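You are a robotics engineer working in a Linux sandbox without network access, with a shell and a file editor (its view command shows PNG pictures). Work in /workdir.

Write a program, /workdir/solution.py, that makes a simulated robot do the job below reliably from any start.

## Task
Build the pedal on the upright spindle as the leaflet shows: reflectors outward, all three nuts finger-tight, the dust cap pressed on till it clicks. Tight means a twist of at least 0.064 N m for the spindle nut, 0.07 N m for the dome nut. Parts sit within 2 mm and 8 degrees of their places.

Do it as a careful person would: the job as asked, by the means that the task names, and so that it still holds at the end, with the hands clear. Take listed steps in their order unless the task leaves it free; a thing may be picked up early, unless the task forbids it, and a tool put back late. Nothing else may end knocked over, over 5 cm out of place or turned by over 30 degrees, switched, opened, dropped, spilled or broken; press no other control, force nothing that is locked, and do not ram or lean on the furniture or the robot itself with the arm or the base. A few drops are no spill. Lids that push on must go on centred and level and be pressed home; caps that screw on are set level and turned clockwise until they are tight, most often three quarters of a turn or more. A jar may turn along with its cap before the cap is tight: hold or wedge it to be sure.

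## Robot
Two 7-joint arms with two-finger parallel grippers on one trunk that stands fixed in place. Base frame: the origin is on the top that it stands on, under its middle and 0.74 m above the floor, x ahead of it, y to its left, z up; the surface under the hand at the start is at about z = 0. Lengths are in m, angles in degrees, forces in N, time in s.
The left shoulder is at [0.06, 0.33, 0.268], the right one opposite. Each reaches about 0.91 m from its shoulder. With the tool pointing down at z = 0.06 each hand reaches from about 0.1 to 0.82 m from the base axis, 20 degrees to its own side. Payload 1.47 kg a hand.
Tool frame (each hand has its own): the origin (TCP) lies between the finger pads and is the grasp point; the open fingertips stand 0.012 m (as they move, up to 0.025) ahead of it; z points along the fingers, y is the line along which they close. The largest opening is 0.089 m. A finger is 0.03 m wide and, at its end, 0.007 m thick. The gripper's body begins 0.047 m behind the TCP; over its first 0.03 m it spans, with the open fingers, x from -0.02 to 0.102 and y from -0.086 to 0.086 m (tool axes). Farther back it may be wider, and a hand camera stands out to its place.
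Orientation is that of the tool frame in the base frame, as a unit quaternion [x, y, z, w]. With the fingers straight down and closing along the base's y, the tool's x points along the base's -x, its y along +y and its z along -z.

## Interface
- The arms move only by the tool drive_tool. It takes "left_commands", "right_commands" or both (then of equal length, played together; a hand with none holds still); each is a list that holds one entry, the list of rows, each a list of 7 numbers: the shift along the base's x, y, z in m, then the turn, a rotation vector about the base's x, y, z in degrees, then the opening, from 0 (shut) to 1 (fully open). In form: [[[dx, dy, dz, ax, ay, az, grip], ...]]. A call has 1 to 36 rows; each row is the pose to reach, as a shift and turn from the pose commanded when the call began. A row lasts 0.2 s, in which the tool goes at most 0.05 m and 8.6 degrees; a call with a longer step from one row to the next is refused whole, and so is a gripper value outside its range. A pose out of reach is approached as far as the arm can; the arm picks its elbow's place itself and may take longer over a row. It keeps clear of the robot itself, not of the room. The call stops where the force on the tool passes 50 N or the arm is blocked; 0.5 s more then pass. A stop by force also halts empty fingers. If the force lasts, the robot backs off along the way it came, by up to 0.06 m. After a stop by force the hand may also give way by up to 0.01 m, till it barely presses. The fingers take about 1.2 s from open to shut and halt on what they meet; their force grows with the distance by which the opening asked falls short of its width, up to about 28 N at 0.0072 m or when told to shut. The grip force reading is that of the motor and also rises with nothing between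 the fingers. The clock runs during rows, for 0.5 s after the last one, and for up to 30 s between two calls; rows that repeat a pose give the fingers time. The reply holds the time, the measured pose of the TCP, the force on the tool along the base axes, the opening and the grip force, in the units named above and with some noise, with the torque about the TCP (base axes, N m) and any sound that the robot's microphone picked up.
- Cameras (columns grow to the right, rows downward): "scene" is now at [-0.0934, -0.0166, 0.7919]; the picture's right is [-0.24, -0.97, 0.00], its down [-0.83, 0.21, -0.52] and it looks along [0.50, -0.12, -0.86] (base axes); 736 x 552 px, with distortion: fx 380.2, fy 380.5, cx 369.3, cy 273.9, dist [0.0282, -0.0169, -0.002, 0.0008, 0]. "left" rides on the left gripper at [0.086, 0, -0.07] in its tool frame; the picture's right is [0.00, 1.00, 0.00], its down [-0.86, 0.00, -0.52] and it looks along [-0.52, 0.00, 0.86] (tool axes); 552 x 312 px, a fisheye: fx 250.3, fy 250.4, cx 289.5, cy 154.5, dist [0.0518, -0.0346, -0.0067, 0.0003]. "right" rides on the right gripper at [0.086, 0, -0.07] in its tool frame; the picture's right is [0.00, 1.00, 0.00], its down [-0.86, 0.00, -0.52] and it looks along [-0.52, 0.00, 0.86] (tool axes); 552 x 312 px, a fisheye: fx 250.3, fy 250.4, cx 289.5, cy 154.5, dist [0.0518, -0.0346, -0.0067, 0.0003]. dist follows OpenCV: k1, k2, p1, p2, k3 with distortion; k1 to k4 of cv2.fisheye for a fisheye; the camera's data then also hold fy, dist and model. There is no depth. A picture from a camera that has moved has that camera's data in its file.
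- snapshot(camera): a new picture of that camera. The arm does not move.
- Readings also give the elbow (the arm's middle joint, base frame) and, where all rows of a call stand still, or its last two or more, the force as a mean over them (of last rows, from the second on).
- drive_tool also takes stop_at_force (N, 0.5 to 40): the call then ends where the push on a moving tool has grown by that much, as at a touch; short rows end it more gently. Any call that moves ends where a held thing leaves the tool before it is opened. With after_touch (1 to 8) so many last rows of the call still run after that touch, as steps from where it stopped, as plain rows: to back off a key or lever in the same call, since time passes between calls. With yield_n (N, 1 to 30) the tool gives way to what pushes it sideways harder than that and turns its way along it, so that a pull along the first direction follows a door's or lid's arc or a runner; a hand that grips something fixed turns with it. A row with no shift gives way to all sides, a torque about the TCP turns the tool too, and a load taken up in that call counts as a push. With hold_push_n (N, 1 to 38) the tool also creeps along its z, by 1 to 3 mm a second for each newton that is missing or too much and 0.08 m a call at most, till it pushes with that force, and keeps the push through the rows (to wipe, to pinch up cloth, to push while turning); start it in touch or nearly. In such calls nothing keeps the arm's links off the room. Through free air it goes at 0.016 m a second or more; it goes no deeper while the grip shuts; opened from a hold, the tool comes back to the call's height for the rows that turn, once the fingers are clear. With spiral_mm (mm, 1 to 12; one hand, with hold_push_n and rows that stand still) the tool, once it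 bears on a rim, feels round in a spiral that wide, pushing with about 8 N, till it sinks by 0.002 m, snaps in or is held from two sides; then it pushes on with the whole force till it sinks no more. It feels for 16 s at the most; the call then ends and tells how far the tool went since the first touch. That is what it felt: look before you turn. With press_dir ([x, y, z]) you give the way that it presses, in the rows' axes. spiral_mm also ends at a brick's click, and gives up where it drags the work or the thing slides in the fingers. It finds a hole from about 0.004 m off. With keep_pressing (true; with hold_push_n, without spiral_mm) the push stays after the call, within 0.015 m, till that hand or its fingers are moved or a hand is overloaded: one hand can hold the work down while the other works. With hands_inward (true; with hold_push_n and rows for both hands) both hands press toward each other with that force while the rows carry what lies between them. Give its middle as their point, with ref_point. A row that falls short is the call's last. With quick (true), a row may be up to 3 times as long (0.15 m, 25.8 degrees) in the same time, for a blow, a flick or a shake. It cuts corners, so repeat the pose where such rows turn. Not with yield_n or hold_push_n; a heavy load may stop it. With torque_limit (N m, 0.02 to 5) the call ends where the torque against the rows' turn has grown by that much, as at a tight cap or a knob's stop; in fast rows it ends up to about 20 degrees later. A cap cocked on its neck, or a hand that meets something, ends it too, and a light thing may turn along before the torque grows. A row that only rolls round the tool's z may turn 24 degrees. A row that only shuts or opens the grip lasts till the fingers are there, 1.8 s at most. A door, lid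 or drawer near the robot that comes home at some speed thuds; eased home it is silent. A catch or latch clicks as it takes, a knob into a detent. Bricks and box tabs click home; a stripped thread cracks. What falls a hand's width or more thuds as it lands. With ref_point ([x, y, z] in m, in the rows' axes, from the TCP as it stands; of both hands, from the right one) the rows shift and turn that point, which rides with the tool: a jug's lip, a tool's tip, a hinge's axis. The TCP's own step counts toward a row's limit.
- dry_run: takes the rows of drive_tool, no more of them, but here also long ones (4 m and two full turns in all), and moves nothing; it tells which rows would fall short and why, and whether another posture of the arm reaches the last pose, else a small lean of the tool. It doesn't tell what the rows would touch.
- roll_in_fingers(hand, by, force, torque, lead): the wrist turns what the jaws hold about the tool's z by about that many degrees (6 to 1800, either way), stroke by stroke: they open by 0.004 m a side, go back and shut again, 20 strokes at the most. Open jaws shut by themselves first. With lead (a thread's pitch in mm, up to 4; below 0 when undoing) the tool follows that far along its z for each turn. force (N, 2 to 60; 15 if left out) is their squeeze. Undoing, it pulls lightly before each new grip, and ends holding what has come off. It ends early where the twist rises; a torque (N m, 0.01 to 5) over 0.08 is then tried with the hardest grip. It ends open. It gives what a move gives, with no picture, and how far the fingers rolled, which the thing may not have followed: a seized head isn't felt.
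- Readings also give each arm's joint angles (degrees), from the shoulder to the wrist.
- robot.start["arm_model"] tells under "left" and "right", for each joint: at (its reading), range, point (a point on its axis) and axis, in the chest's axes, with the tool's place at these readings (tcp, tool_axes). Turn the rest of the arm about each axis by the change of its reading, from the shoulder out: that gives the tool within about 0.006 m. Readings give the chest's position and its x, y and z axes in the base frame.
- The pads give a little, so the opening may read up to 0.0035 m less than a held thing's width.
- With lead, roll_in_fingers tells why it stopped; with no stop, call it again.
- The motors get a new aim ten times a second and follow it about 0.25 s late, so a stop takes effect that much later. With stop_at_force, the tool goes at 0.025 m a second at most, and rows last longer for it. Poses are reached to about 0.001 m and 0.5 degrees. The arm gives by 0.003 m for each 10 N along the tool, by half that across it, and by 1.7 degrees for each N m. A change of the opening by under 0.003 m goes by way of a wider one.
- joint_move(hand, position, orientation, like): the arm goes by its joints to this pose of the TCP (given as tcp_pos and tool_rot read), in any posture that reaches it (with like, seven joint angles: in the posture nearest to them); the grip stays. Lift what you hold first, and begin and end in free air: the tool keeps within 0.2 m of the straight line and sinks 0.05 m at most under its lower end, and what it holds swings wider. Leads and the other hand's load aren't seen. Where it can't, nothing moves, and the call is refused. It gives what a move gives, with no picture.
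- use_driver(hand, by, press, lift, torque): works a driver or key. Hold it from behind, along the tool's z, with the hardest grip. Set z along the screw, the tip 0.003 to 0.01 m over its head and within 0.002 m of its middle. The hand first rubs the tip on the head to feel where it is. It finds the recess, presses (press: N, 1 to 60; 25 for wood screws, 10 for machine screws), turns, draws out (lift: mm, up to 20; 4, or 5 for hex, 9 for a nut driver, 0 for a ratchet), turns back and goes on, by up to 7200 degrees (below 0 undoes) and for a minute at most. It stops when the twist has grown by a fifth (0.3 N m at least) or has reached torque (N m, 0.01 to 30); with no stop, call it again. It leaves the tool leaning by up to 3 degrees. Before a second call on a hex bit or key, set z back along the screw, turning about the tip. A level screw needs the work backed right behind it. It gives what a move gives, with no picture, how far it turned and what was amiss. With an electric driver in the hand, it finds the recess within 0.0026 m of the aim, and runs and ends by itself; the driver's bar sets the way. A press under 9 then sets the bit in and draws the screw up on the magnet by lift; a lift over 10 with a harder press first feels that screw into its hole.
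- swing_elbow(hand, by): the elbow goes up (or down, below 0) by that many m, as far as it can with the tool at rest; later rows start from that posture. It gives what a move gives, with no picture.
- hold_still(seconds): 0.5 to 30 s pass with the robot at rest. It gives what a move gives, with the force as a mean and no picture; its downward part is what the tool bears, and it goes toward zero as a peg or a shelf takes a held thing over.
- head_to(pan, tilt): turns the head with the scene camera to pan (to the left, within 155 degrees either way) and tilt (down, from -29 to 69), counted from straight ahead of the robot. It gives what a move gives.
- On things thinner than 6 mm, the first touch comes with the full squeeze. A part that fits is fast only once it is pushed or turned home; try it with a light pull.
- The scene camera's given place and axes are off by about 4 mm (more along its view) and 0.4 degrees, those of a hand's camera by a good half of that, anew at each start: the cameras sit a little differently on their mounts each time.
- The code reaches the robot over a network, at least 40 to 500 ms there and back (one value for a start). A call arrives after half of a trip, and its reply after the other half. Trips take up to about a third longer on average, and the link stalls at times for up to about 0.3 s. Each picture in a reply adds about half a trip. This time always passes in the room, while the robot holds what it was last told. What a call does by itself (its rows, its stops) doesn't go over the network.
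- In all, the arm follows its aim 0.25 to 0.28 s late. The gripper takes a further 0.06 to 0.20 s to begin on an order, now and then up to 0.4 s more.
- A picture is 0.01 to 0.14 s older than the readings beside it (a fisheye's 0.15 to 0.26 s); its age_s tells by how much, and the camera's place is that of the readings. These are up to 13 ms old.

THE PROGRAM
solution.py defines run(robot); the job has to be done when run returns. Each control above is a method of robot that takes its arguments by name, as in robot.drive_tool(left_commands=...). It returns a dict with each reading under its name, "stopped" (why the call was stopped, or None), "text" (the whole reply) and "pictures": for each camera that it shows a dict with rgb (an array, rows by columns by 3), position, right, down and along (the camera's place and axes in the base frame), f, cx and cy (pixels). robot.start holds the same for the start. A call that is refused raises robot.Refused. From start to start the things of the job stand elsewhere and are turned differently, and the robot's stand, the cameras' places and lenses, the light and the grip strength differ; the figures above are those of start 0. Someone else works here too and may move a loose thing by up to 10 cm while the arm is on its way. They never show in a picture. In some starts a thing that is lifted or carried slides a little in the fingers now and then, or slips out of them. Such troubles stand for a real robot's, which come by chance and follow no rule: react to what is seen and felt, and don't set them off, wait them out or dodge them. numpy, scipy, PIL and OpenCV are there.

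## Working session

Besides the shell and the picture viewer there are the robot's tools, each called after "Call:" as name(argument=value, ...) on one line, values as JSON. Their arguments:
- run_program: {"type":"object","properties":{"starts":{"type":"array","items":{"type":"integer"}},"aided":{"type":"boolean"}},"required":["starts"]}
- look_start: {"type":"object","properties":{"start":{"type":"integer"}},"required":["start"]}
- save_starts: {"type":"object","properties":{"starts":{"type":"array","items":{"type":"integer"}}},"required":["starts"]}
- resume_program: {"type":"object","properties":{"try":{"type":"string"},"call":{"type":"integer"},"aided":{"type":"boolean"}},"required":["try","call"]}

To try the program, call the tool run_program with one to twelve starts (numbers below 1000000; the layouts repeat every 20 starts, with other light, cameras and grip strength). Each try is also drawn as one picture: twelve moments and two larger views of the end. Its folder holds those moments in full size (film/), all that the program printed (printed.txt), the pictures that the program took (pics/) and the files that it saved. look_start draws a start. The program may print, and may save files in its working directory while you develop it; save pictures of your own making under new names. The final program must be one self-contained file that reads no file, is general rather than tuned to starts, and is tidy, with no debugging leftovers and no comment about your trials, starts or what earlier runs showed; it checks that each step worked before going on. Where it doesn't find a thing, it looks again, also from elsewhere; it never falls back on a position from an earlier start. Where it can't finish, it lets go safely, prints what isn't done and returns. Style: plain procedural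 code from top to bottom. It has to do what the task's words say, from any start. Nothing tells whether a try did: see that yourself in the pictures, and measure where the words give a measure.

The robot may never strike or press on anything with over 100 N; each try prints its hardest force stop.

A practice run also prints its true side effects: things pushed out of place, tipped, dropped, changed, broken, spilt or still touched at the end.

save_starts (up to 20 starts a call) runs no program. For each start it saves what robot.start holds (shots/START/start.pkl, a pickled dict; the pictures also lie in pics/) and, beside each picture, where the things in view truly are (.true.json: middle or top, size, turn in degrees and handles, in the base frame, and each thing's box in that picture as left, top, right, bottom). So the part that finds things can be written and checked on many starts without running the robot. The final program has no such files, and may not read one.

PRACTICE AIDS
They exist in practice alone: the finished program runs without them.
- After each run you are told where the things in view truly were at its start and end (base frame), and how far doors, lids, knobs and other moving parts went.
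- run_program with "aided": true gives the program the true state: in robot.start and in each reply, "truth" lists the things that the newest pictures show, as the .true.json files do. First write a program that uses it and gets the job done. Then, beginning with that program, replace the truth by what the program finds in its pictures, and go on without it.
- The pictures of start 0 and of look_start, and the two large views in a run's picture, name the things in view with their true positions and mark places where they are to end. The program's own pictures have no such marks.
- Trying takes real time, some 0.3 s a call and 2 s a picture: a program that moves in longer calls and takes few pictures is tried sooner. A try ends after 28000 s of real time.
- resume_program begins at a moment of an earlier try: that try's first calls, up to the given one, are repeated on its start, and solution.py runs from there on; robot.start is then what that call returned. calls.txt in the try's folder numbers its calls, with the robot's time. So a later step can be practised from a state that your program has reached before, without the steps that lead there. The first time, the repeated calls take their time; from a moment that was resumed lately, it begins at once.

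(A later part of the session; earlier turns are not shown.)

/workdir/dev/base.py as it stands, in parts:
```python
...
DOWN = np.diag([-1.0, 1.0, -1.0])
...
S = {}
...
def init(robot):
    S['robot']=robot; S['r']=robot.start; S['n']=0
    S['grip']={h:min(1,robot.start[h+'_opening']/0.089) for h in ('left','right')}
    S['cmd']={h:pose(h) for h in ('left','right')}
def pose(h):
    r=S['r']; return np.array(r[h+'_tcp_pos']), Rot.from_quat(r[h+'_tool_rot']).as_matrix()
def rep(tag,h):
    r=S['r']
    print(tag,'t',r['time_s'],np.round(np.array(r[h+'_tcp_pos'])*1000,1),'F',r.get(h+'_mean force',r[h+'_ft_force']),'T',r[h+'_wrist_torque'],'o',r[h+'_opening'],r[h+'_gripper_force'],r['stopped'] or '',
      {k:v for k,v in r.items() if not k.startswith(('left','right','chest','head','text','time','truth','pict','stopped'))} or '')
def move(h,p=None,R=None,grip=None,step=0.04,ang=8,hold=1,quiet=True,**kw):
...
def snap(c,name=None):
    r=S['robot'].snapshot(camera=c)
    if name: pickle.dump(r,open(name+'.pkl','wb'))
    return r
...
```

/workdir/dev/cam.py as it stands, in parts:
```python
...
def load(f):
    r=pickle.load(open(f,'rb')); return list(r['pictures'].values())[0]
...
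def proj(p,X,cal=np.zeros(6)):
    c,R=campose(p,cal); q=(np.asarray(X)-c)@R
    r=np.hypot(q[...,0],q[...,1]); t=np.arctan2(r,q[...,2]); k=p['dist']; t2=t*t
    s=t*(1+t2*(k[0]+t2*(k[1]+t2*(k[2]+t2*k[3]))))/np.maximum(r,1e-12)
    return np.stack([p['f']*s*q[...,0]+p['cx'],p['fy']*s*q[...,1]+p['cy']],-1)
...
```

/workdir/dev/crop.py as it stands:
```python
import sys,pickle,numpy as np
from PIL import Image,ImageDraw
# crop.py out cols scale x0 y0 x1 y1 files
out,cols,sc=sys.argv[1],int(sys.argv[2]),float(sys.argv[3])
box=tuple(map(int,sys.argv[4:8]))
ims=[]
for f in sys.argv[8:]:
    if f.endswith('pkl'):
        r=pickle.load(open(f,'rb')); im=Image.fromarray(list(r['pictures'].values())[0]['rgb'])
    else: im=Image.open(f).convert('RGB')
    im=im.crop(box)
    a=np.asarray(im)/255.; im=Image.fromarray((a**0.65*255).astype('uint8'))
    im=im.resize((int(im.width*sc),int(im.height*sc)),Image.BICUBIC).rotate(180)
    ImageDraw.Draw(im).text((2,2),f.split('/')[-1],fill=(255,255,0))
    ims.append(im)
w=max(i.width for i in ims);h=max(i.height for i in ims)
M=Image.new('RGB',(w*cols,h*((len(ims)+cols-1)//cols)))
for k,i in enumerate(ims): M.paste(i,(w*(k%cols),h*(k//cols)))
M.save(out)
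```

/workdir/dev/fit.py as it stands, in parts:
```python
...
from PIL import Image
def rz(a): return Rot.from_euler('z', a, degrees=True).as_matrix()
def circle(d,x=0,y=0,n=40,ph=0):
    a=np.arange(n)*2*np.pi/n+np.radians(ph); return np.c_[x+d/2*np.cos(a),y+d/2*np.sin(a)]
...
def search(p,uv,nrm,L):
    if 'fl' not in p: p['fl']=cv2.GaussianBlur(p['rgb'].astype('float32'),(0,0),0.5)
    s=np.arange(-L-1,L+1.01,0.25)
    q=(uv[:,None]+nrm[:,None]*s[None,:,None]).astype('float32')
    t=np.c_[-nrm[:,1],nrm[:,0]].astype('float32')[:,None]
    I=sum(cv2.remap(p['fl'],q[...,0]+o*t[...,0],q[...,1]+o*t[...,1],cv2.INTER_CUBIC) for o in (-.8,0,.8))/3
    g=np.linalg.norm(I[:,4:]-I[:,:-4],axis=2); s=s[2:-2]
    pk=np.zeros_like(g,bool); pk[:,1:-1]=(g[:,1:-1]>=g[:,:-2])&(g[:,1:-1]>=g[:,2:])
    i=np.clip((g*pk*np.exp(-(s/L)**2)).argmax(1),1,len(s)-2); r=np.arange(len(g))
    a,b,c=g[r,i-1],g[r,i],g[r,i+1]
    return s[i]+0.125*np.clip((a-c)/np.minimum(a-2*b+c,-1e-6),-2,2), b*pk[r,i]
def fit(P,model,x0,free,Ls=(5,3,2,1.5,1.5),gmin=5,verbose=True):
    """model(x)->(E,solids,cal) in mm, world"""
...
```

```bash
cd /workdir; cat > dev/t2.py <<'EOF'
from fit import *
ims=[]
for n in ('a0','a1','a2','a3'):
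    r=pickle.load(open(f'runs/006_start0/{n}.pkl','rb')); p=r['pictures']['left']
    T=np.array(r['right_tcp_pos'])
    # orthographic picture on plane y=T.y
    us=np.arange(-110,110,0.3); vs=np.arange(130,-40,-0.3)
    U,V=np.meshgrid(us,vs); X=T+np.stack([U,0*U,V],-1)/1000
    uv=proj(p,X).astype('float32'); im=cv2.remap(((p['rgb']/255.)**0.55*255).astype('uint8'),uv[...,0],uv[...,1],cv2.INTER_CUBIC)
    for u in range(-100,101,10):
        for v in range(-30,121,10): cv2.circle(im,(int((u+110)/0.3),int((130-v)/0.3)),3 if u==0 and v==0 else 1,(255,0,0),-1)
    ims.append(im); print(r['right_opening'])
Image.fromarray(np.vstack([np.hstack(ims[:2]),np.hstack(ims[2:])])).save('pics/a.png')
EOF
python3 dev/t2.py
```

```text
Traceback (most recent call last):
  File "/workdir/dev/t2.py", line 5, in <module>
    T=np.array(r['right_tcp_pos'])
               ~^^^^^^^^^^^^^^^^^
KeyError: 'right_tcp_pos'
```

View /workdir/pics/a.png

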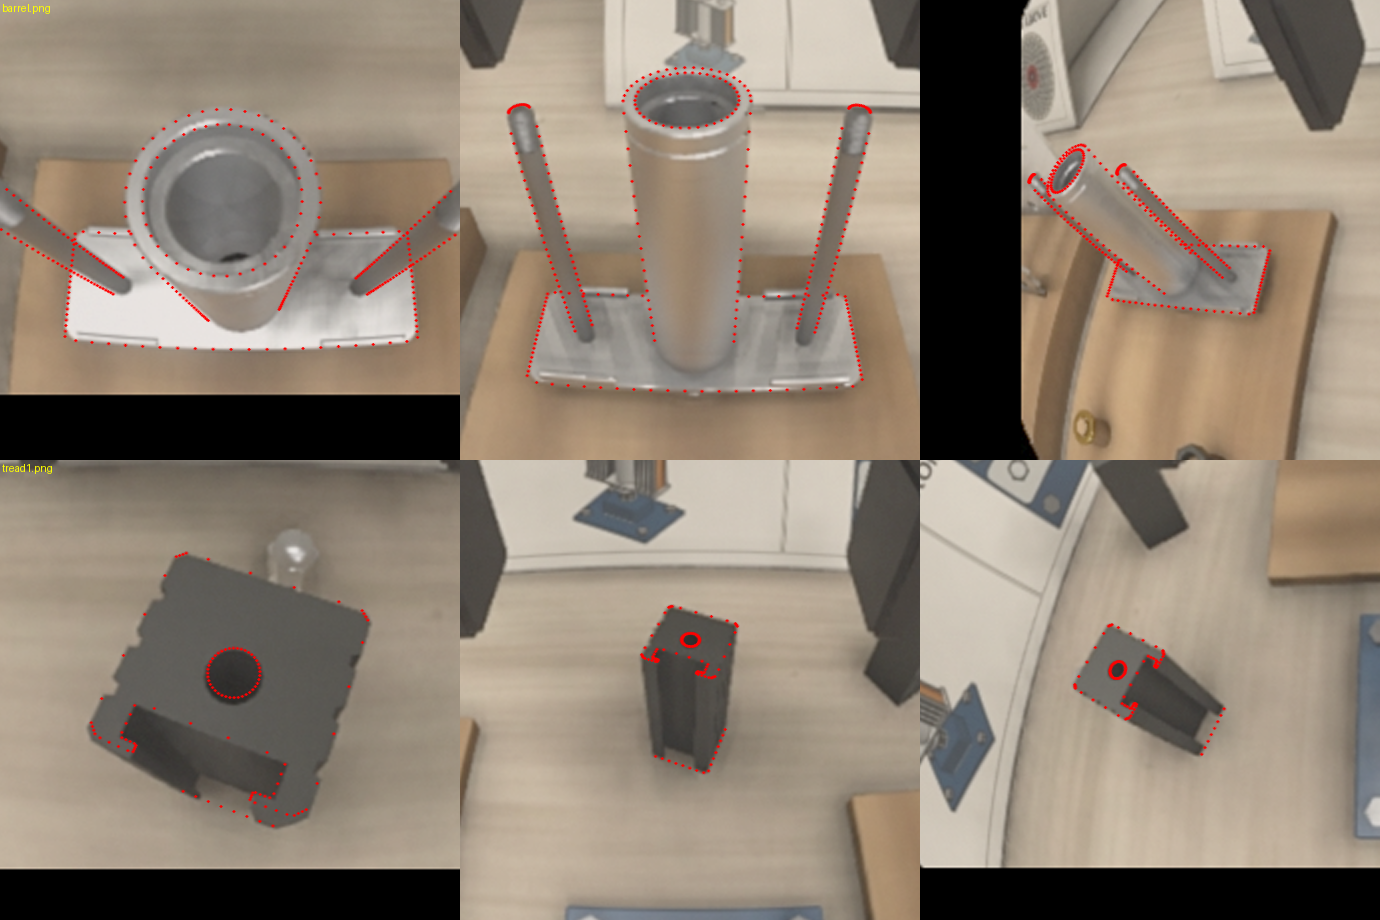

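```bash
cd /workdir; sed -i "s/T=np.array(r\['right_tcp_pos'\])/T=np.array([0.3,-0.05,0.28]) if n=='a0' else np.array([0.2936,-0.0509,0.2764])/; s/; print(r\['right_opening'\])//" dev/t2.py; python3 dev/t2.py; R=runs/006_start0;  python3 dev/crop.py pics/b.png 2 2.2 120 150 460 312 $R/{r0,r2,r3,r5}.pkl
```

```text
(no output)
```

View /workdir/pics/a.png

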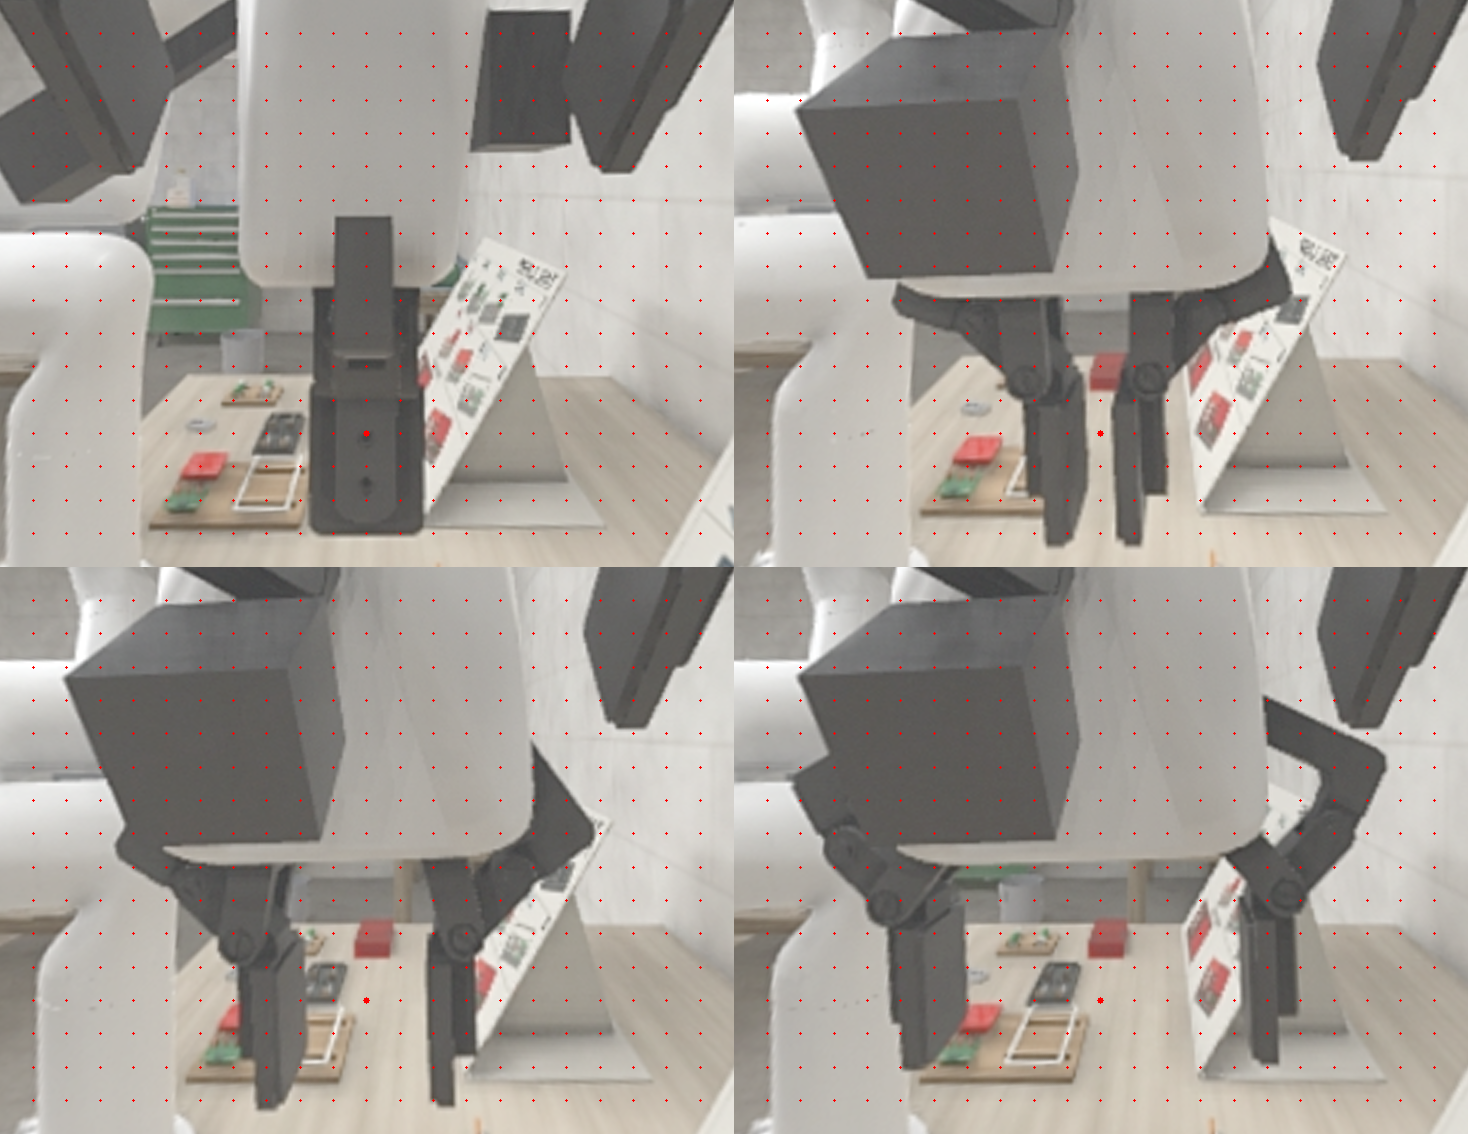

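View /workdir/pics/b.png

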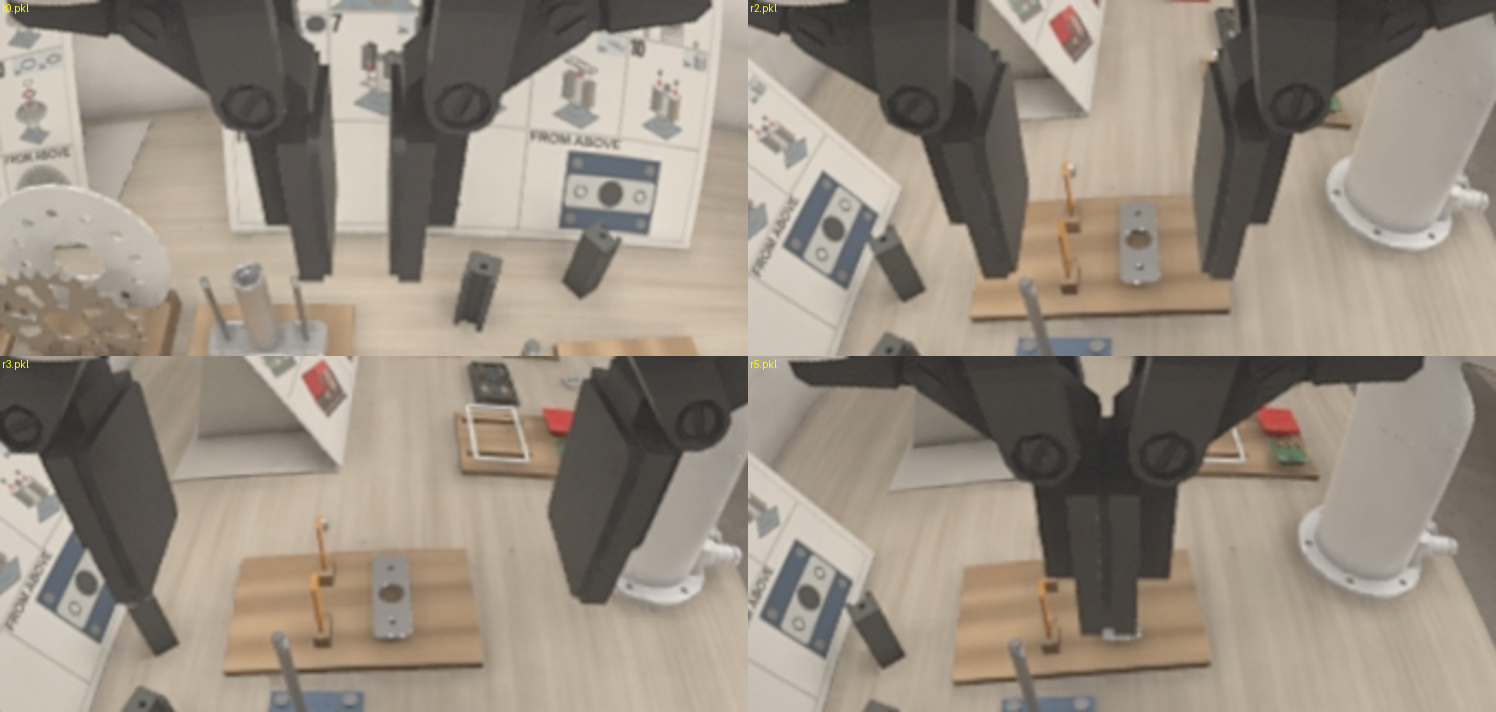

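```bash
cd /workdir; python3 - <<'EOF'
s=open('dev/fit.py').read()
s=s.replace("p['fl']=cv2.GaussianBlur(p['rgb'].astype('float32'),(0,0),0.5)","p['fl']=cv2.GaussianBlur((p['rgb'].astype('float32')/150)**GAM*150/GAM,(0,0),0.5)")
s=s.replace("def rz(a)","import os\nGAM=float(os.environ.get('GAM',2.2))\ndef rz(a)")
s=s.replace("gmin=5","gmin=3")
open('dev/fit.py','w').write(s)
EOF
python3 dev/m_stand.py | tail -2 | cut -c1-420; python3 dev/m_parts.py | cut -c1-220
```

```text
{'x': 348.9, 'y': -130.09, 'z0': 1.48, 'yaw': 0.07, 'a': 70.72, 'b': 90.71, 'h': 4.91, 'bx': 25.08, 'by': 35.07, 'af': 9.6, 'hh': 10.42, 'ph': 0.12, 'cd': 17.95, 'cz': 36.32, 'sd': 7.78, 'top': 131.39, 'c0': -3.2, 'c1': -2.13, 'c2': -3.13, 'c3': -0.07, 'c4': 0.12, 'c5': -0.19} n 4686 med [0.13 0.14 0.2  0.2  0.19 0.16 0.14 0.14 0.13 0.16 0.11 0.2  0.1  0.12
 0.14 0.14 0.15 0.25 0.22]
barrel
{'x': 420.08, 'y': 24.78, 'yaw': 90.22, 'a': 84.67, 'b': 27.79, 'f0': 18.99, 'f1': 21.17, 'd': 20.72, 'h': 94.0, 'pd': 16.96, 'rd': 4.93, 'rx': 28.8, 'rh': 91.87} n 2310 med [0.37 0.19 0.14 0.55 0.15 0.21 0.19 0.22]
tread1
{'x': 453.67, 'y': -128.24, 'yaw': 159.27, 'a': 23.85, 'b': 24.12, 'h': 62.54, 'm': 12.77, 's1': 11.1, 's0': 6.58, 'w': 16.81, 'hd': 6.05, 'hx': 0.15} n 745 med [0.39 0.08 0.29 0.13 0.06 0.21 0.11 0.22]
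tread2
{'x': 487.06, 'y': -225.56, 'yaw': -54.64, 'a': 23.56, 'b': 24.02, 'h': 62.79, 'm': 13.52, 's1': 10.22, 's0': 6.26, 'w': 16.17, 'hd': 6.08, 'hx': -0.24} n 886 med [0.28 0.15 0.26 0.3  0.2  0.15 0.17 0.12]
plate
{'x': 295.63, 'y': -258.04, 'yaw': -87.14, 'a': 84.94, 'b': 28.33, 'h': 20.9, 'd': 22.01, 'rd': 5.85, 'rx': 29.01} n 1587 med [0.39 0.27 0.25 0.2  0.16 0.15 0.21 0.18]
large
{'x': 286.67, 'y': 59.26, 'h': 27.44, 'd': 21.57, 'di': 10.96} n 635 med [0.24 0.35 0.21 0.35 0.19 0.19 0.42 0.42]
small
{'x': 286.66, 'y': -9.18, 'h': 27.34, 'd': 16.05, 'di': 8.23} n 637 med [0.4  0.2  0.4  0.33 0.25 0.31 0.14 0.26]
washer
{'x': 346.52, 'y': 59.62, 'h': 24.27, 'd': 14.89, 'di': 6.19} n 631 med [0.25 0.5  0.28 0.35 0.2  0.21 0.2  0.25]
refl
{'x': 348.06, 'y': -223.46, 'yaw': 3.76, 'h': 71.15, 'a': 2.55, 'b': 16.04} n 448 med [0.17 0.08 0.14 0.13 0.34 0.21 0.25 0.14]
cap
{'x': 240.24, 'y': -88.75, 'h': 18.07, 'd': 25.1} n 448 med [0.15 0.12 0.37 0.1  0.21 0.18 0.32 0.12]
```

```bash
cd /workdir; cat > dev/t3.py <<'EOF'
from m_stand import *
x=json.load(open('dev/stand0.json'))
x.update(hh=10,cz=36,top=131,bx=25,by=35,z0=0,ph=0)
x=fit(P,model,x,[k for k in x if k not in('ba','bb','bh','hh','cz','top','bx','by','z0','ph')],Ls=(1.5,1.5,1.5))
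json.dump(x,open('dev/stand0.json','w'))
EOF
python3 dev/t3.py | cut -c1-420; python3 dev/m_parts.py | cut -c1-70 | paste - -
cat >> dev/base.py <<'EOF'
def tip(o): 
    return 0.025-0.013*(max(o-0.012,0)/0.077)**2.2
def servo(h,p,R=None,tol=0.0003,n=8,zt=0.0006):
    p=np.array(p,float)
    move(h,p,R,hold=0,step=0.02)
    for k in range(n):
        e=p-pose(h)[0]
        if np.hypot(*e[:2])<tol and abs(e[2])<zt: break
        move(h,S['cmd'][h][0]+0.6*e,hold=0)
    print('servo',k,np.round((p-pose(h)[0])*1000,1))
def goto(h,p,R,safe=0.19,grip=None):
    p0,R0=S['cmd'][h]
    if p0[2]<safe-0.002: move(h,[p0[0],p0[1],safe],hold=0,step=0.03)
    move(h,[p[0],p[1],safe],R,hold=0,grip=grip)
    move(h,p,R,step=0.03,hold=0)
def grip(h,w):
    move(h,grip=w/0.089,hold=0); rep('grip %.1f'%(w*1000),h)
def rel(h,d,**kw):
    return move(h,S['cmd'][h][0]+np.array(d),**kw)
def truth(name):
    print('   ',[ (t['centre'],t['yaw'],t['tilt']) for t in S['r'].get('truth',[]) if t['name']==name])
def call(name,h,**kw):
    S['r']=getattr(S['robot'],name)(hand=h,**kw); S['cmd'][h]=pose(h); rep(name,h); S['grip'][h]=S['r'][h+'_opening']/0.089
EOF
cat > dev/e6.py <<'EOF'
SP=np.array([0.3489,-0.1301])
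def run(robot):
    init(robot)
    move('left',[0.3,0.3,0.35],DOWN)
    h='right'
    R=DOWN
    goto(h,[0.286,0.059,0.07],R,grip=0.036/0.089)
    servo(h,[0.286,0.059,0.045]); snap(h)
    grip(h,0)
    snap(h)
    goto(h,[*SP,0.165],R); snap(h); truth('large bearing')
    servo(h,[*SP,0.158])
    rel(h,[0,0,-0.02],step=0.002,stop_at_force=4,quiet=False); snap(h); truth('large bearing')
    rel(h,[0,0,-0.04],step=0.004,stop_at_force=6,quiet=False); snap(h); truth('large bearing')
    rel(h,[0,0,-0.01],step=0.002,stop_at_force=6,quiet=False); snap(h); truth('large bearing')
    grip(h,0.034); snap(h); truth('large bearing')
    goto(h,[*SP,0.17],R); snap(h); truth('large bearing')
EOF
cat dev/base.py dev/e6.py > solution.py
```

```text
{'x': 348.92, 'y': -130.07, 'yaw': 0.07, 'a': 70.31, 'b': 90.43, 'h': 5.0, 'af': 9.57, 'cd': 17.94, 'sd': 7.78, 'c0': -3.2, 'c1': -2.33, 'c2': -2.66, 'c3': -0.07, 'c4': 0.12, 'c5': -0.19} n 4681 med [0.13 0.15 0.25 0.15 0.18 0.16 0.15 0.17 0.15 0.16 0.13 0.23 0.1  0.14
 0.13 0.16 0.22 0.23 0.21]
barrel	{'x': 420.2, 'y': 24.75, 'yaw': 90.25, 'a': 84.78, 'b': 27.94, 'f0': 1
tread1	{'x': 453.53, 'y': -128.26, 'yaw': 159.26, 'a': 23.83, 'b': 24.1, 'h':
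tread2	{'x': 486.84, 'y': -225.45, 'yaw': -54.94, 'a': 23.77, 'b': 24.01, 'h'
plate	{'x': 295.66, 'y': -257.94, 'yaw': -87.14, 'a': 84.9, 'b': 28.3, 'h': 
large	{'x': 286.71, 'y': 59.21, 'h': 27.05, 'd': 21.55, 'di': 10.93} n 634 m
small	{'x': 286.69, 'y': -9.25, 'h': 26.99, 'd': 16.03, 'di': 8.24} n 637 me
washer	{'x': 346.56, 'y': 59.41, 'h': 23.99, 'd': 14.92, 'di': 6.16} n 631 me
refl	{'x': 348.18, 'y': -223.39, 'yaw': 3.6, 'h': 70.89, 'a': 2.62, 'b': 16
cap	{'x': 240.35, 'y': -88.75, 'h': 17.52, 'd': 25.2} n 448 med [0.17 0.09
```

Call:
run_program(starts=[0], aided=true)

```text
start 0: the program ran to its end; ended at 34 s after 33 calls; force stops 0; side effects: none; picture: runs/007_start0/film.png
truly, at the start (base frame, m): large bearing middle [0.286, 0.059, 0.025], turned -90.0 degrees; pedal barrel middle [0.42, 0.025, 0.052], turned -90.0 degrees; small bearing middle [0.286, -0.009, 0.025], turned -90.0 degrees; brass washer middle [0.346, 0.059, 0.023], turned -90.0 degrees; pedal end plate middle [0.295, -0.258, 0.019], turned -87.0 degrees; rubber tread middle [0.486, -0.225, 0.031], turned -55.0 degrees; amber reflector middle [0.35, -0.287, 0.041], turned 3.0 degrees; rubber tread middle [0.453, -0.128, 0.031], turned 159.0 degrees; amber reflector middle [0.347, -0.223, 0.041], turned 3.0 degrees; spindle nut middle [0.346, -0.009, 0.025], turned -90.0 degrees; dust cap middle [0.24, -0.089, 0.01], turned 60.0 degrees; dome nut middle [0.362, -0.359, 0.007], turned 98.0 degrees; dome nut middle [0.501, -0.139, 0.007], turned -40.0 degrees; spoke guard middle [0.451, 0.16, 0.077], turned -90.0 degrees; shiny twenty-eight-tooth sprocket middle [0.403, 0.16, 0.065], turned -90.0 degrees; shiny sixteen-tooth sprocket middle [0.354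, 0.16, 0.041], turned -90.0 degrees
truly, at the end (base frame, m): large bearing middle [0.348, -0.13, 0.039], turned -98.0 degrees; pedal barrel middle [0.42, 0.025, 0.052], turned -90.0 degrees; small bearing middle [0.286, -0.009, 0.025], turned -90.0 degrees; brass washer middle [0.346, 0.059, 0.023], turned -90.0 degrees; pedal end plate middle [0.295, -0.258, 0.019], turned -87.0 degrees; rubber tread middle [0.486, -0.225, 0.031], turned -55.0 degrees; amber reflector middle [0.35, -0.287, 0.041], turned 3.0 degrees; rubber tread middle [0.453, -0.128, 0.031], turned 159.0 degrees; amber reflector middle [0.347, -0.223, 0.041], turned 3.0 degrees; spindle nut middle [0.346, -0.009, 0.025], turned -90.0 degrees; dust cap middle [0.24, -0.089, 0.01], turned 60.0 degrees; dome nut middle [0.362, -0.359, 0.007], turned 98.0 degrees; dome nut middle [0.501, -0.139, 0.007], turned -40.0 degrees; peg board middle [0.327, -0.256, 0.012], turned -87.0 degrees; peg board middle [0.358, 0.025, 0.019], turned -90.0 degrees; leaflet middle [0.63, -0.139, 0.133], turned -92.0 degrees
servo 3 [ 0.  -0.1  0.5]
grip 0.0 t 11.2 [286.   59.2  44.6] F [-0.05, -0.22, -0.02] T [0.0, 0.0, -0.07] o 0.0221 28.0  
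    [([0.349, -0.128, 0.145], -90.0, 0)]
servo 6 [-0.2 -0.2 -0.1]
move t 24.1 [ 348.6 -130.6  137.9] F [0.2, 0.1, -0.3] T [0.03, -0.02, 0.0] o 0.0221 27.5  
    [([0.349, -0.131, 0.118], -90.0, 0)]
move t 27.2 [ 349.4 -130.2   98.3] F [0.3, 0.8, -0.4] T [0.02, -0.03, 0.01] o 0.0221 27.7  
    [([0.349, -0.13, 0.079], -90.0, 0)]
move t 29.2 [ 348.4 -130.8   88.1] F [-0.3, 0.7, -0.6] T [-0.03, -0.01, -0.01] o 0.0221 28.0  
    [([0.349, -0.131, 0.069], -90.0, 0)]
grip 34.0 t 30.5 [ 348.4 -130.8   88.1] F [0.13, -0.01, 0.2] T [0.0, 0.0, 0.02] o 0.0335 0.0  
    [([0.348, -0.13, 0.039], -98.0, 0)]
    [([0.348, -0.13, 0.039], -98.0, 0)]
```

```bash
cd /workdir; cat > dev/e7.py <<'EOF'
SP=np.array([0.3486,-0.1301])
def run(robot):
    init(robot)
    h='right'
    R=rz(-90)@DOWN
    goto(h,[0.420,0.0248,0.125],R,grip=0.036/0.089)
    servo(h,[0.420,0.0248,0.085])
    grip(h,0)
    goto(h,[*SP,0.215],R,safe=0.22); snap(h); truth('pedal barrel')
    servo(h,[*SP,0.209])
    rel(h,[0,0,-0.02],step=0.002,stop_at_force=4,quiet=False)
    rel(h,[0,0,-0.065],step=0.004,stop_at_force=6,quiet=False)
    rel(h,[0,0,-0.018],step=0.001,stop_at_force=10,quiet=False); snap(h); truth('pedal barrel')
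    grip(h,0.034); truth('pedal barrel')
    goto(h,[*SP,0.17],R); snap(h); truth('pedal barrel'); truth('large bearing')
    R=DOWN
    for name,P,zb,w,hold in (('small bearing',[0.2863,-0.0092],0.022,0.016,0.002),('brass washer',[0.3463,0.0594],0.022,0.015,-0.001)):
        goto(h,[*P,0.07],R,grip=(w+0.012)/0.089)
        servo(h,[*P,zb+0.025+hold])
        grip(h,0)
        goto(h,[*SP,0.165],R); snap(h); truth(name)
        servo(h,[*SP,0.161])
        rel(h,[0,0,-0.022],step=0.001,stop_at_force=4,quiet=False); snap(h); truth(name)
        grip(h,w+0.008); truth(name)
        goto(h,[*SP,0.17],R); snap(h); truth(name)
    name='spindle nut'; P=[0.3463,-0.0092]
    goto(h,[*P,0.07],R,grip=0.027/0.089)
    servo(h,[*P,0.022+0.025+0.001])
    grip(h,0)
    goto(h,[*SP,0.165],R); snap(h); truth(name)
    servo(h,[*SP,0.160])
    rel(h,[0,0,-0.008],step=0.001,stop_at_force=4,quiet=False); snap(h); truth(name)
    call('roll_in_fingers',h,by=720,lead=1.0,force=15,torque=0.1); truth(name); print(S['r']['text'][-700:])
    snap(h)
EOF
cat dev/base.py dev/e7.py > solution.py
```

```text
(no output)
```

Call:
resume_program(try="007_start0", call=33, aided=true)

```text
start 0: the program ran to its end; ended at 192 s after 113 calls; force stops 0; side effects: none; picture: runs/008_start0/film.png
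truly, at the start (base frame, m): large bearing middle [0.286, 0.059, 0.025], turned -90.0 degrees; pedal barrel middle [0.42, 0.025, 0.052], turned -90.0 degrees; small bearing middle [0.286, -0.009, 0.025], turned -90.0 degrees; brass washer middle [0.346, 0.059, 0.023], turned -90.0 degrees; pedal end plate middle [0.295, -0.258, 0.019], turned -87.0 degrees; rubber tread middle [0.486, -0.225, 0.031], turned -55.0 degrees; amber reflector middle [0.35, -0.287, 0.041], turned 3.0 degrees; rubber tread middle [0.453, -0.128, 0.031], turned 159.0 degrees; amber reflector middle [0.347, -0.223, 0.041], turned 3.0 degrees; spindle nut middle [0.346, -0.009, 0.025], turned -90.0 degrees; dust cap middle [0.24, -0.089, 0.01], turned 60.0 degrees; dome nut middle [0.362, -0.359, 0.007], turned 98.0 degrees; dome nut middle [0.501, -0.139, 0.007], turned -40.0 degrees; spoke guard middle [0.451, 0.16, 0.077], turned -90.0 degrees; shiny twenty-eight-tooth sprocket middle [0.403, 0.16, 0.065], turned -90.0 degrees; shiny sixteen-tooth sprocket middle [0.354, 0.16, 0.041], turned -90.0 degrees
truly, at the end (base frame, m): large bearing middle [0.348, -0.13, 0.039], turned -95.0 degrees; pedal barrel middle [0.348, -0.13, 0.078], turned -90.0 degrees; small bearing middle [0.348, -0.13, 0.118], turned -90.0 degrees; brass washer middle [0.348, -0.13, 0.122], turned -91.0 degrees; pedal end plate middle [0.295, -0.258, 0.019], turned -87.0 degrees; rubber tread middle [0.486, -0.225, 0.031], turned -55.0 degrees; amber reflector middle [0.35, -0.287, 0.041], turned 3.0 degrees; rubber tread middle [0.453, -0.128, 0.031], turned 159.0 degrees; amber reflector middle [0.347, -0.223, 0.041], turned 3.0 degrees; spindle nut middle [0.348, -0.13, 0.131], turned -90.0 degrees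; dust cap middle [0.24, -0.089, 0.01], turned 60.0 degrees; dome nut middle [0.362, -0.359, 0.007], turned 98.0 degrees; dome nut middle [0.501, -0.139, 0.007], turned -40.0 degrees; peg board middle [0.327, -0.256, 0.012], turned -87.0 degrees; peg board middle [0.357, 0.025, 0.019], turned -90.0 degrees; leaflet middle [0.63, -0.139, 0.133], turned -92.0 degrees
the commanded pose now lies on the row's line, as far along as the tool got 
    [([0.348, -0.13, 0.124], -90.0, 0)]
grip 24.0 t 98.3 [ 348.5 -130.5  147.9] F [0.24, 0.0, 0.29] T [0.04, 0.01, 0.0] o 0.0242 0.0  
    [([0.348, -0.13, 0.121], -88.0, 10)]
    [([0.348, -0.13, 0.121], -88.0, 10)]
move t 103.6 [344.4  62.5 192.4] F [0.4, -0.5, 0.0] T [0.02, 0.02, -0.05] o 0.0268 0.0  
move t 106.4 [347.8  56.8  43. ] F [0.2, 0.3, 0.6] T [-0.02, -0.02, 0.01] o 0.0268 0.1  
servo 7 [-0.4  0.   0.3]
grip 0.0 t 114.3 [346.7  59.4  45.7] F [-0.02, -0.19, 0.24] T [-0.02, -0.03, -0.01] o 0.015 27.7  
    [([0.347, -0.131, 0.142], -91.0, 0)]
servo 7 [-0.1 -0.4 -0.2]
move t 130.3 [ 348.9 -130.   146. ] F [0.1, 0.6, 0.0] T [0.04, 0.03, -0.03] o 0.015 27.7 stopped in row 19 (right hand): the force on the tool changed by as much as was asked; the commanded pose now lies on the row's line, as far along as the tool got 
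    [([0.348, -0.13, 0.123], -91.0, 0)]
grip 23.0 t 131.9 [ 348.8 -130.   146. ] F [-0.16, -0.08, 0.22] T [0.0, -0.01, 0.0] o 0.0231 0.0  
    [([0.348, -0.13, 0.122], -91.0, 1)]
    [([0.348, -0.13, 0.122], -91.0, 1)]
servo 2 [-0.2  0.2  0.1]
grip 0.0 t 142.4 [346.5  -9.4  47.8] F [0.05, -0.06, -0.08] T [0.01, 0.0, 0.01] o 0.0129 27.8  
    [([0.345, -0.13, 0.139], -90.0, 0)]
servo 3 [ 0.  -0.1 -0.2]
move t 151.1 [ 348.1 -130.   157.6] F [-0.4, -0.3, -0.2] T [0.02, 0.0, 0.0] o 0.0129 27.7 stopped in row 4 (right hand): the force on the tool changed by as much as was asked; the commanded pose now lies on the row's line, as far along as the tool got 
    [([0.348, -0.13, 0.134], -90.0, 0)]
roll_in_fingers t 191.6 [ 348.3 -129.8  154.7] F [-0.21, 0.06, 0.14] T [0.02, -0.01, -0.01] o 0.0212 0.1  {'fingers rolled': 720.0, 'strokes': 5}
    [([0.348, -0.13, 0.131], -90.0, 0)]
st_torque: [-0.01, -0.01, 0.02]
left_opening: 0.0889
left_gripper_force: 0.1
left_joint angles: [38.8, -49.9, -17.9, 133.7, -13.7, 94.6, -154.0]
left_elbow: [-0.0798, 0.4601, 0.4939]
right_tcp_pos: [0.3483, -0.1298, 0.1547]
right_tool_rot: [1.0, -0.003, 0.002, 0.003]
right_ft_force: [0.4, -0.1, -0.3]
right_mean force: [-0.21, 0.06, 0.14]
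right_wrist_torque: [0.02, -0.01, -0.01]
right_opening: 0.0212
right_gripper_force: 0.1
right_joint angles: [34.4, -17.2, 0.6, 147.4, -0.2, 49.8, 35.3]
right_elbow: [0.0298, -0.3511, 0.5634]
chest position: [-0.0001, -0.0001, 0.2678]
chest axes: [[1.0, 0.0, 0.0], [0.0, 1.0, 0.0], [0.0, 0.0, 1.0]]
head pan, tilt: [-14.0, 58.8]
fingers rolled: 720.0
strokes: 5
```

```bash
cd /workdir; head -22 runs/008_start0/printed.txt | cut -c1-220; ls runs/008_start0/pics | grep png | tr '\n' ' '; python3 dev/crop.py pics/a.png 5 2.5 220 120 360 290 $(ls runs/008_start0/pics/*right.png | tail -13 | sed -n '1p;2p;4p;5p;6p;7p;9p;10p;12p;13p')
```

```text
servo 7 [1.2 0.1 0.8]
grip 0.0 t 47.5 [419.   24.7  84.3] F [0.27, 0.02, 0.33] T [0.0, -0.03, 0.01] o 0.0209 28.1  
    [([0.35, -0.131, 0.182], -90.0, 0)]
servo 7 [ 0.7 -0.3 -0.3]
move t 61.8 [ 348.9 -129.1  188.2] F [-0.3, 0.3, -0.9] T [0.0, 0.01, 0.01] o 0.0209 28.2  
move t 66.0 [ 349.9 -130.3  122.8] F [-0.4, -0.4, -1.7] T [0.03, 0.0, -0.05] o 0.0209 28.5  
move t 69.3 [ 349.4 -128.9  116.2] F [0.4, 0.0, 1.1] T [0.01, 0.03, -0.01] o 0.0209 28.3 stopped in row 13 (right hand): the force on the tool changed by as much as was asked; the commanded pose now lies on the row's lin
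    [([0.349, -0.129, 0.083], -90.0, 1)]
grip 34.0 t 70.7 [ 348.9 -129.9  116. ] F [0.07, -0.13, 0.31] T [0.0, -0.02, 0.01] o 0.0343 0.1  
    [([0.348, -0.13, 0.078], -90.0, 0)]
    [([0.348, -0.13, 0.078], -90.0, 0)]
    [([0.348, -0.13, 0.039], -95.0, 0)]
servo 1 [ 0.1  0.2 -0.2]
grip 0.0 t 82.0 [286.2  -9.4  49.2] F [0.01, -0.06, 0.29] T [-0.01, 0.01, 0.0] o 0.0159 28.5  
    [([0.346, -0.132, 0.141], -90.0, 0)]
servo 7 [0.8 0.4 0.1]
move t 96.8 [ 348.6 -130.5  148. ] F [1.4, -0.2, 0.3] T [0.01, -0.01, 0.0] o 0.0159 27.7 stopped in row 15 (right hand): the force on the tool changed by as much as was asked; the commanded pose now lies on the row's lin
    [([0.348, -0.13, 0.124], -90.0, 0)]
grip 24.0 t 98.3 [ 348.5 -130.5  147.9] F [0.24, 0.0, 0.29] T [0.04, 0.01, 0.0] o 0.0242 0.0  
    [([0.348, -0.13, 0.121], -88.0, 10)]
    [([0.348, -0.13, 0.121], -88.0, 10)]
move t 103.6 [344.4  62.5 192.4] F [0.4, -0.5, 0.0] T [0.02, 0.02, -0.05] o 0.0268 0.0  
039_right.png 060_right.png 076_right.png 081_right.png 094_right.png 107_right.png 112_right.png 132_right.png 145_right.png 150_right.png 163_right.png 169_right.png 172_right.png 
```

View /workdir/pics/a.png

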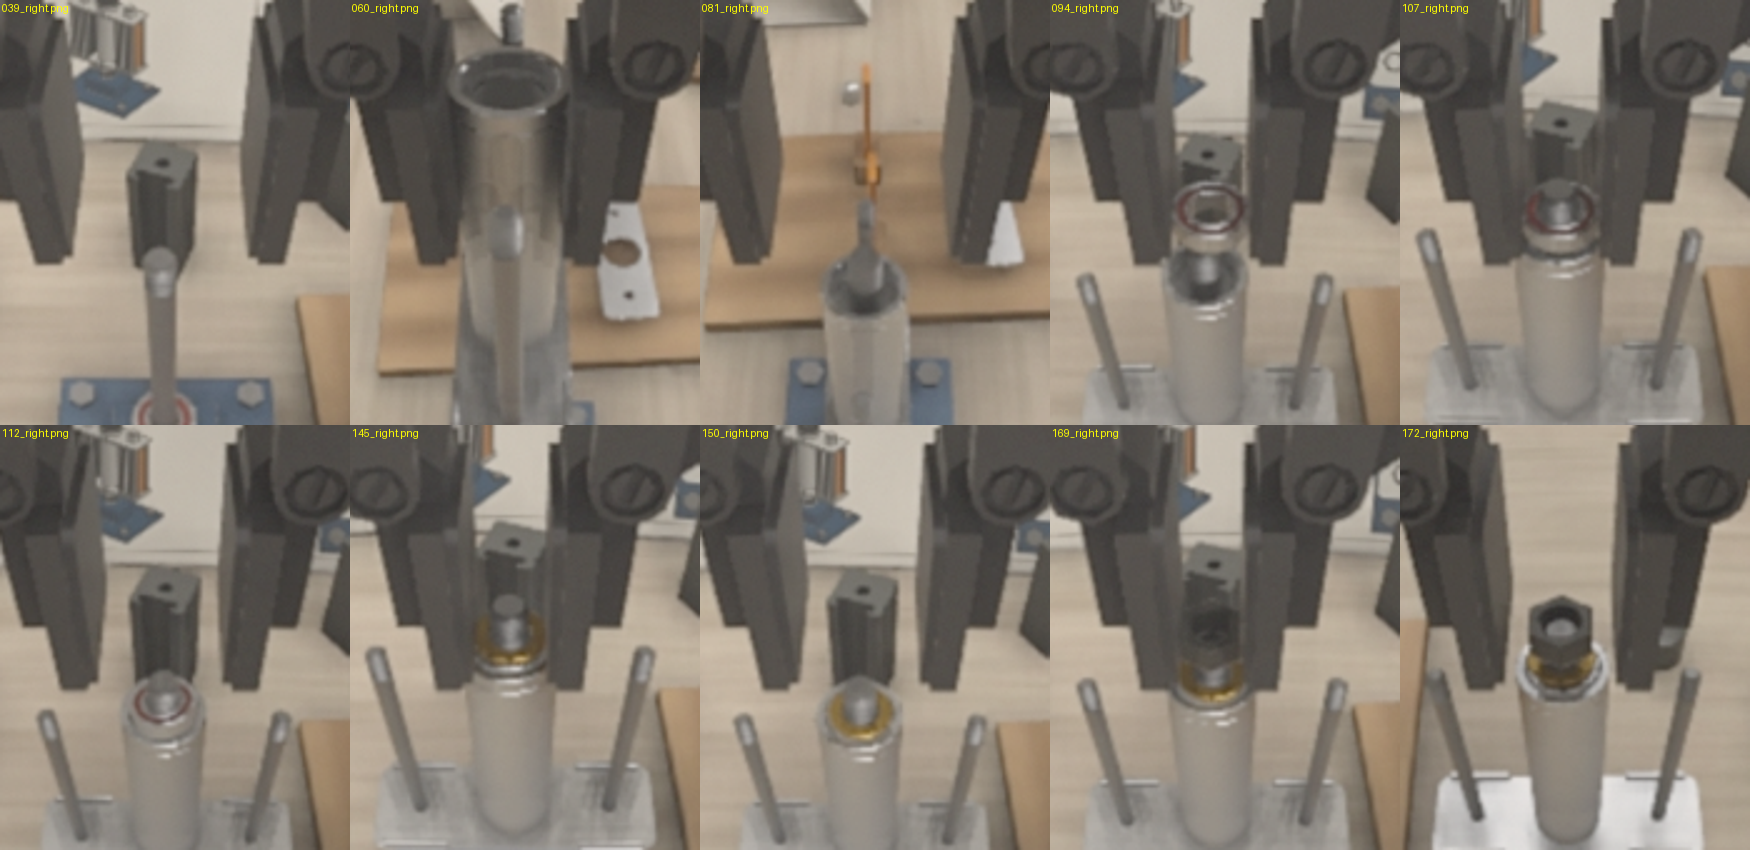

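```bash
cd /workdir; cat > dev/e8.py <<'EOF'
SP=np.array([0.3483,-0.1301])
def run(robot):
    init(robot)
    h='right'; name='spindle nut'
    for k in range(4):
        call('roll_in_fingers',h,by=720,lead=1.0,force=15,torque=0.1); truth(name); truth('brass washer'); truth('small bearing')
        if 'fingers rolled' in S['r'] and S['r']['fingers rolled']<700: break
    print(S['r']['text'][-300:])
    snap(h); truth('pedal barrel')
    goto(h,[*SP,0.19],rz(-90)@DOWN); 
    move(h,R=DOWN);snap(h)
EOF
cat dev/base.py dev/e8.py > solution.py
```

```text
(no output)
```

Call:
resume_program(try="008_start0", call=113, aided=true)

```text
start 0: the program ran to its end; ended at 149 s after 7 calls; force stops 0; side effects: none; picture: runs/009_start0/film.png
truly, at the start (base frame, m): large bearing middle [0.286, 0.059, 0.025], turned -90.0 degrees; pedal barrel middle [0.42, 0.025, 0.052], turned -90.0 degrees; small bearing middle [0.286, -0.009, 0.025], turned -90.0 degrees; brass washer middle [0.346, 0.059, 0.023], turned -90.0 degrees; pedal end plate middle [0.295, -0.258, 0.019], turned -87.0 degrees; rubber tread middle [0.486, -0.225, 0.031], turned -55.0 degrees; amber reflector middle [0.35, -0.287, 0.041], turned 3.0 degrees; rubber tread middle [0.453, -0.128, 0.031], turned 159.0 degrees; amber reflector middle [0.347, -0.223, 0.041], turned 3.0 degrees; spindle nut middle [0.346, -0.009, 0.025], turned -90.0 degrees; dust cap middle [0.24, -0.089, 0.01], turned 60.0 degrees; dome nut middle [0.362, -0.359, 0.007], turned 98.0 degrees; dome nut middle [0.501, -0.139, 0.007], turned -40.0 degrees; spoke guard middle [0.451, 0.16, 0.077], turned -90.0 degrees; shiny twenty-eight-tooth sprocket middle [0.403, 0.16, 0.065], turned -90.0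 degrees; shiny sixteen-tooth sprocket middle [0.354, 0.16, 0.041], turned -90.0 degrees
truly, at the end (base frame, m): large bearing middle [0.348, -0.13, 0.039], turned -99.0 degrees; pedal barrel middle [0.349, -0.13, 0.078], turned -87.0 degrees; small bearing middle [0.348, -0.13, 0.122], turned -86.0 degrees; brass washer middle [0.351, -0.148, 0.047], turned 27.0 degrees; pedal end plate middle [0.295, -0.258, 0.019], turned -87.0 degrees; rubber tread middle [0.486, -0.225, 0.031], turned -55.0 degrees; amber reflector middle [0.35, -0.287, 0.041], turned 3.0 degrees; rubber tread middle [0.453, -0.128, 0.031], turned 159.0 degrees; amber reflector middle [0.347, -0.223, 0.041], turned 3.0 degrees; spindle nut middle [0.345, -0.009, 0.025], turned -90.0 degrees; dust cap middle [0.24, -0.089, 0.01], turned 60.0 degrees; dome nut middle [0.362, -0.359, 0.007], turned 98.0 degrees; peg board middle [0.327, -0.256, 0.012], turned -87.0 degrees; peg board middle [0.357, 0.025, 0.019], turned -90.0 degrees; leaflet middle [0.63, -0.139, 0.133], turned -92.0 degrees; shiny twenty-eight-tooth sprocket middle [0.403, 0.16, 0.065], turned -90.0 degrees
roll_in_fingers t 142.0 [ 348.8 -129.2  155.3] F [-0.07, 0.65, 2.29] T [-0.02, 0.02, 0.0] o 0.0002 23.4 the grip shut on nothing {'fingers rolled': 300.0, 'strokes': 2}
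    [([0.345, -0.009, 0.025], -90.0, 0)]
    [([0.351, -0.148, 0.047], 27.0, 0)]
    [([0.348, -0.13, 0.122], -86.0, 10)]
nt angles: [57.5, -18.5, -22.2, 147.2, -9.3, 50.4, -17.4]
right_elbow: [0.0494, -0.3804, 0.5601]
chest position: [-0.0001, -0.0001, 0.2678]
chest axes: [[1.0, 0.0, 0.0], [0.0, 1.0, 0.0], [0.0, 0.0, 1.0]]
head pan, tilt: [-14.0, 58.8]
fingers rolled: 300.0
strokes: 2
stopped: the grip shut on nothing
    [([0.349, -0.13, 0.078], -87.0, 0)]
```

```bash
cd /workdir; tail -4 runs/008_start0/calls.txt; sed -n 113p runs/008_start0/calls.txt
```

```text
143 151.1 s drive_tool
144 151.1 s snapshot
145 191.6 s roll_in_fingers
146 191.6 s snapshot
113 120.2 s drive_tool
```

Call:
resume_program(try="008_start0", call=145, aided=true)

```text
start 0: the program ran to its end; ended at 164 s after 7 calls; force stops 0; side effects: none; picture: runs/010_start0/film.png
truly, at the start (base frame, m): large bearing middle [0.286, 0.059, 0.025], turned -90.0 degrees; pedal barrel middle [0.42, 0.025, 0.052], turned -90.0 degrees; small bearing middle [0.286, -0.009, 0.025], turned -90.0 degrees; brass washer middle [0.346, 0.059, 0.023], turned -90.0 degrees; pedal end plate middle [0.295, -0.258, 0.019], turned -87.0 degrees; rubber tread middle [0.486, -0.225, 0.031], turned -55.0 degrees; amber reflector middle [0.35, -0.287, 0.041], turned 3.0 degrees; rubber tread middle [0.453, -0.128, 0.031], turned 159.0 degrees; amber reflector middle [0.347, -0.223, 0.041], turned 3.0 degrees; spindle nut middle [0.346, -0.009, 0.025], turned -90.0 degrees; dust cap middle [0.24, -0.089, 0.01], turned 60.0 degrees; dome nut middle [0.362, -0.359, 0.007], turned 98.0 degrees; dome nut middle [0.501, -0.139, 0.007], turned -40.0 degrees; spoke guard middle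 [0.451, 0.16, 0.077], turned -90.0 degrees; shiny twenty-eight-tooth sprocket middle [0.403, 0.16, 0.065], turned -90.0 degrees; shiny sixteen-tooth sprocket middle [0.354, 0.16, 0.041], turned -90.0 degrees
truly, at the end (base frame, m): pedal barrel middle [0.349, -0.13, 0.078], turned -87.0 degrees; small bearing middle [0.348, -0.13, 0.122], turned -86.0 degrees; brass washer middle [0.347, -0.129, 0.13], turned -92.0 degrees; pedal end plate middle [0.295, -0.258, 0.019], turned -87.0 degrees; rubber tread middle [0.486, -0.225, 0.031], turned -55.0 degrees; amber reflector middle [0.35, -0.287, 0.041], turned 3.0 degrees; rubber tread middle [0.453, -0.128, 0.031], turned 159.0 degrees; amber reflector middle [0.347, -0.223, 0.041], turned 3.0 degrees; spindle nut middle [0.345, -0.009, 0.025], turned -90.0 degrees; dust cap middle [0.24, -0.089, 0.01], turned 60.0 degrees; dome nut middle [0.362, -0.359, 0.007], turned 98.0 degrees; peg board middle [0.327, -0.256, 0.012], turned -87.0 degrees; peg board middle [0.357, 0.025, 0.019], turned -90.0 degrees; leaflet middle [0.63, -0.139, 0.133], turned -92.0 degrees; shiny twenty-eight-tooth sprocket middle [0.403, 0.16, 0.065], turned -90.0 degrees; sprocket spacer middle [0.321, 0.282, 0.027], turned -90.0 degrees
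roll_in_fingers t 155.4 [ 349.4 -129.9  158.5] F [0.0, 0.08, 0.12] T [0.0, 0.01, 0.04] o 0.0001 22.1 the jaws are shut, and hold nothing {'fingers rolled': 0.0, 'strokes': 0}
    [([0.345, -0.009, 0.025], -90.0, 0)]
    [([0.347, -0.129, 0.13], -92.0, 30)]
    [([0.348, -0.13, 0.122], -86.0, 10)]
[97.2, -34.3, -59.2, 145.0, -34.4, 59.2, -117.8]
right_elbow: [0.1219, -0.4637, 0.5254]
chest position: [-0.0001, -0.0001, 0.2678]
chest axes: [[1.0, 0.0, 0.0], [0.0, 1.0, 0.0], [0.0, 0.0, 1.0]]
head pan, tilt: [-14.0, 58.8]
fingers rolled: 0.0
strokes: 0
stopped: the jaws are shut, and hold nothing
    [([0.349, -0.13, 0.078], -87.0, 0)]
```

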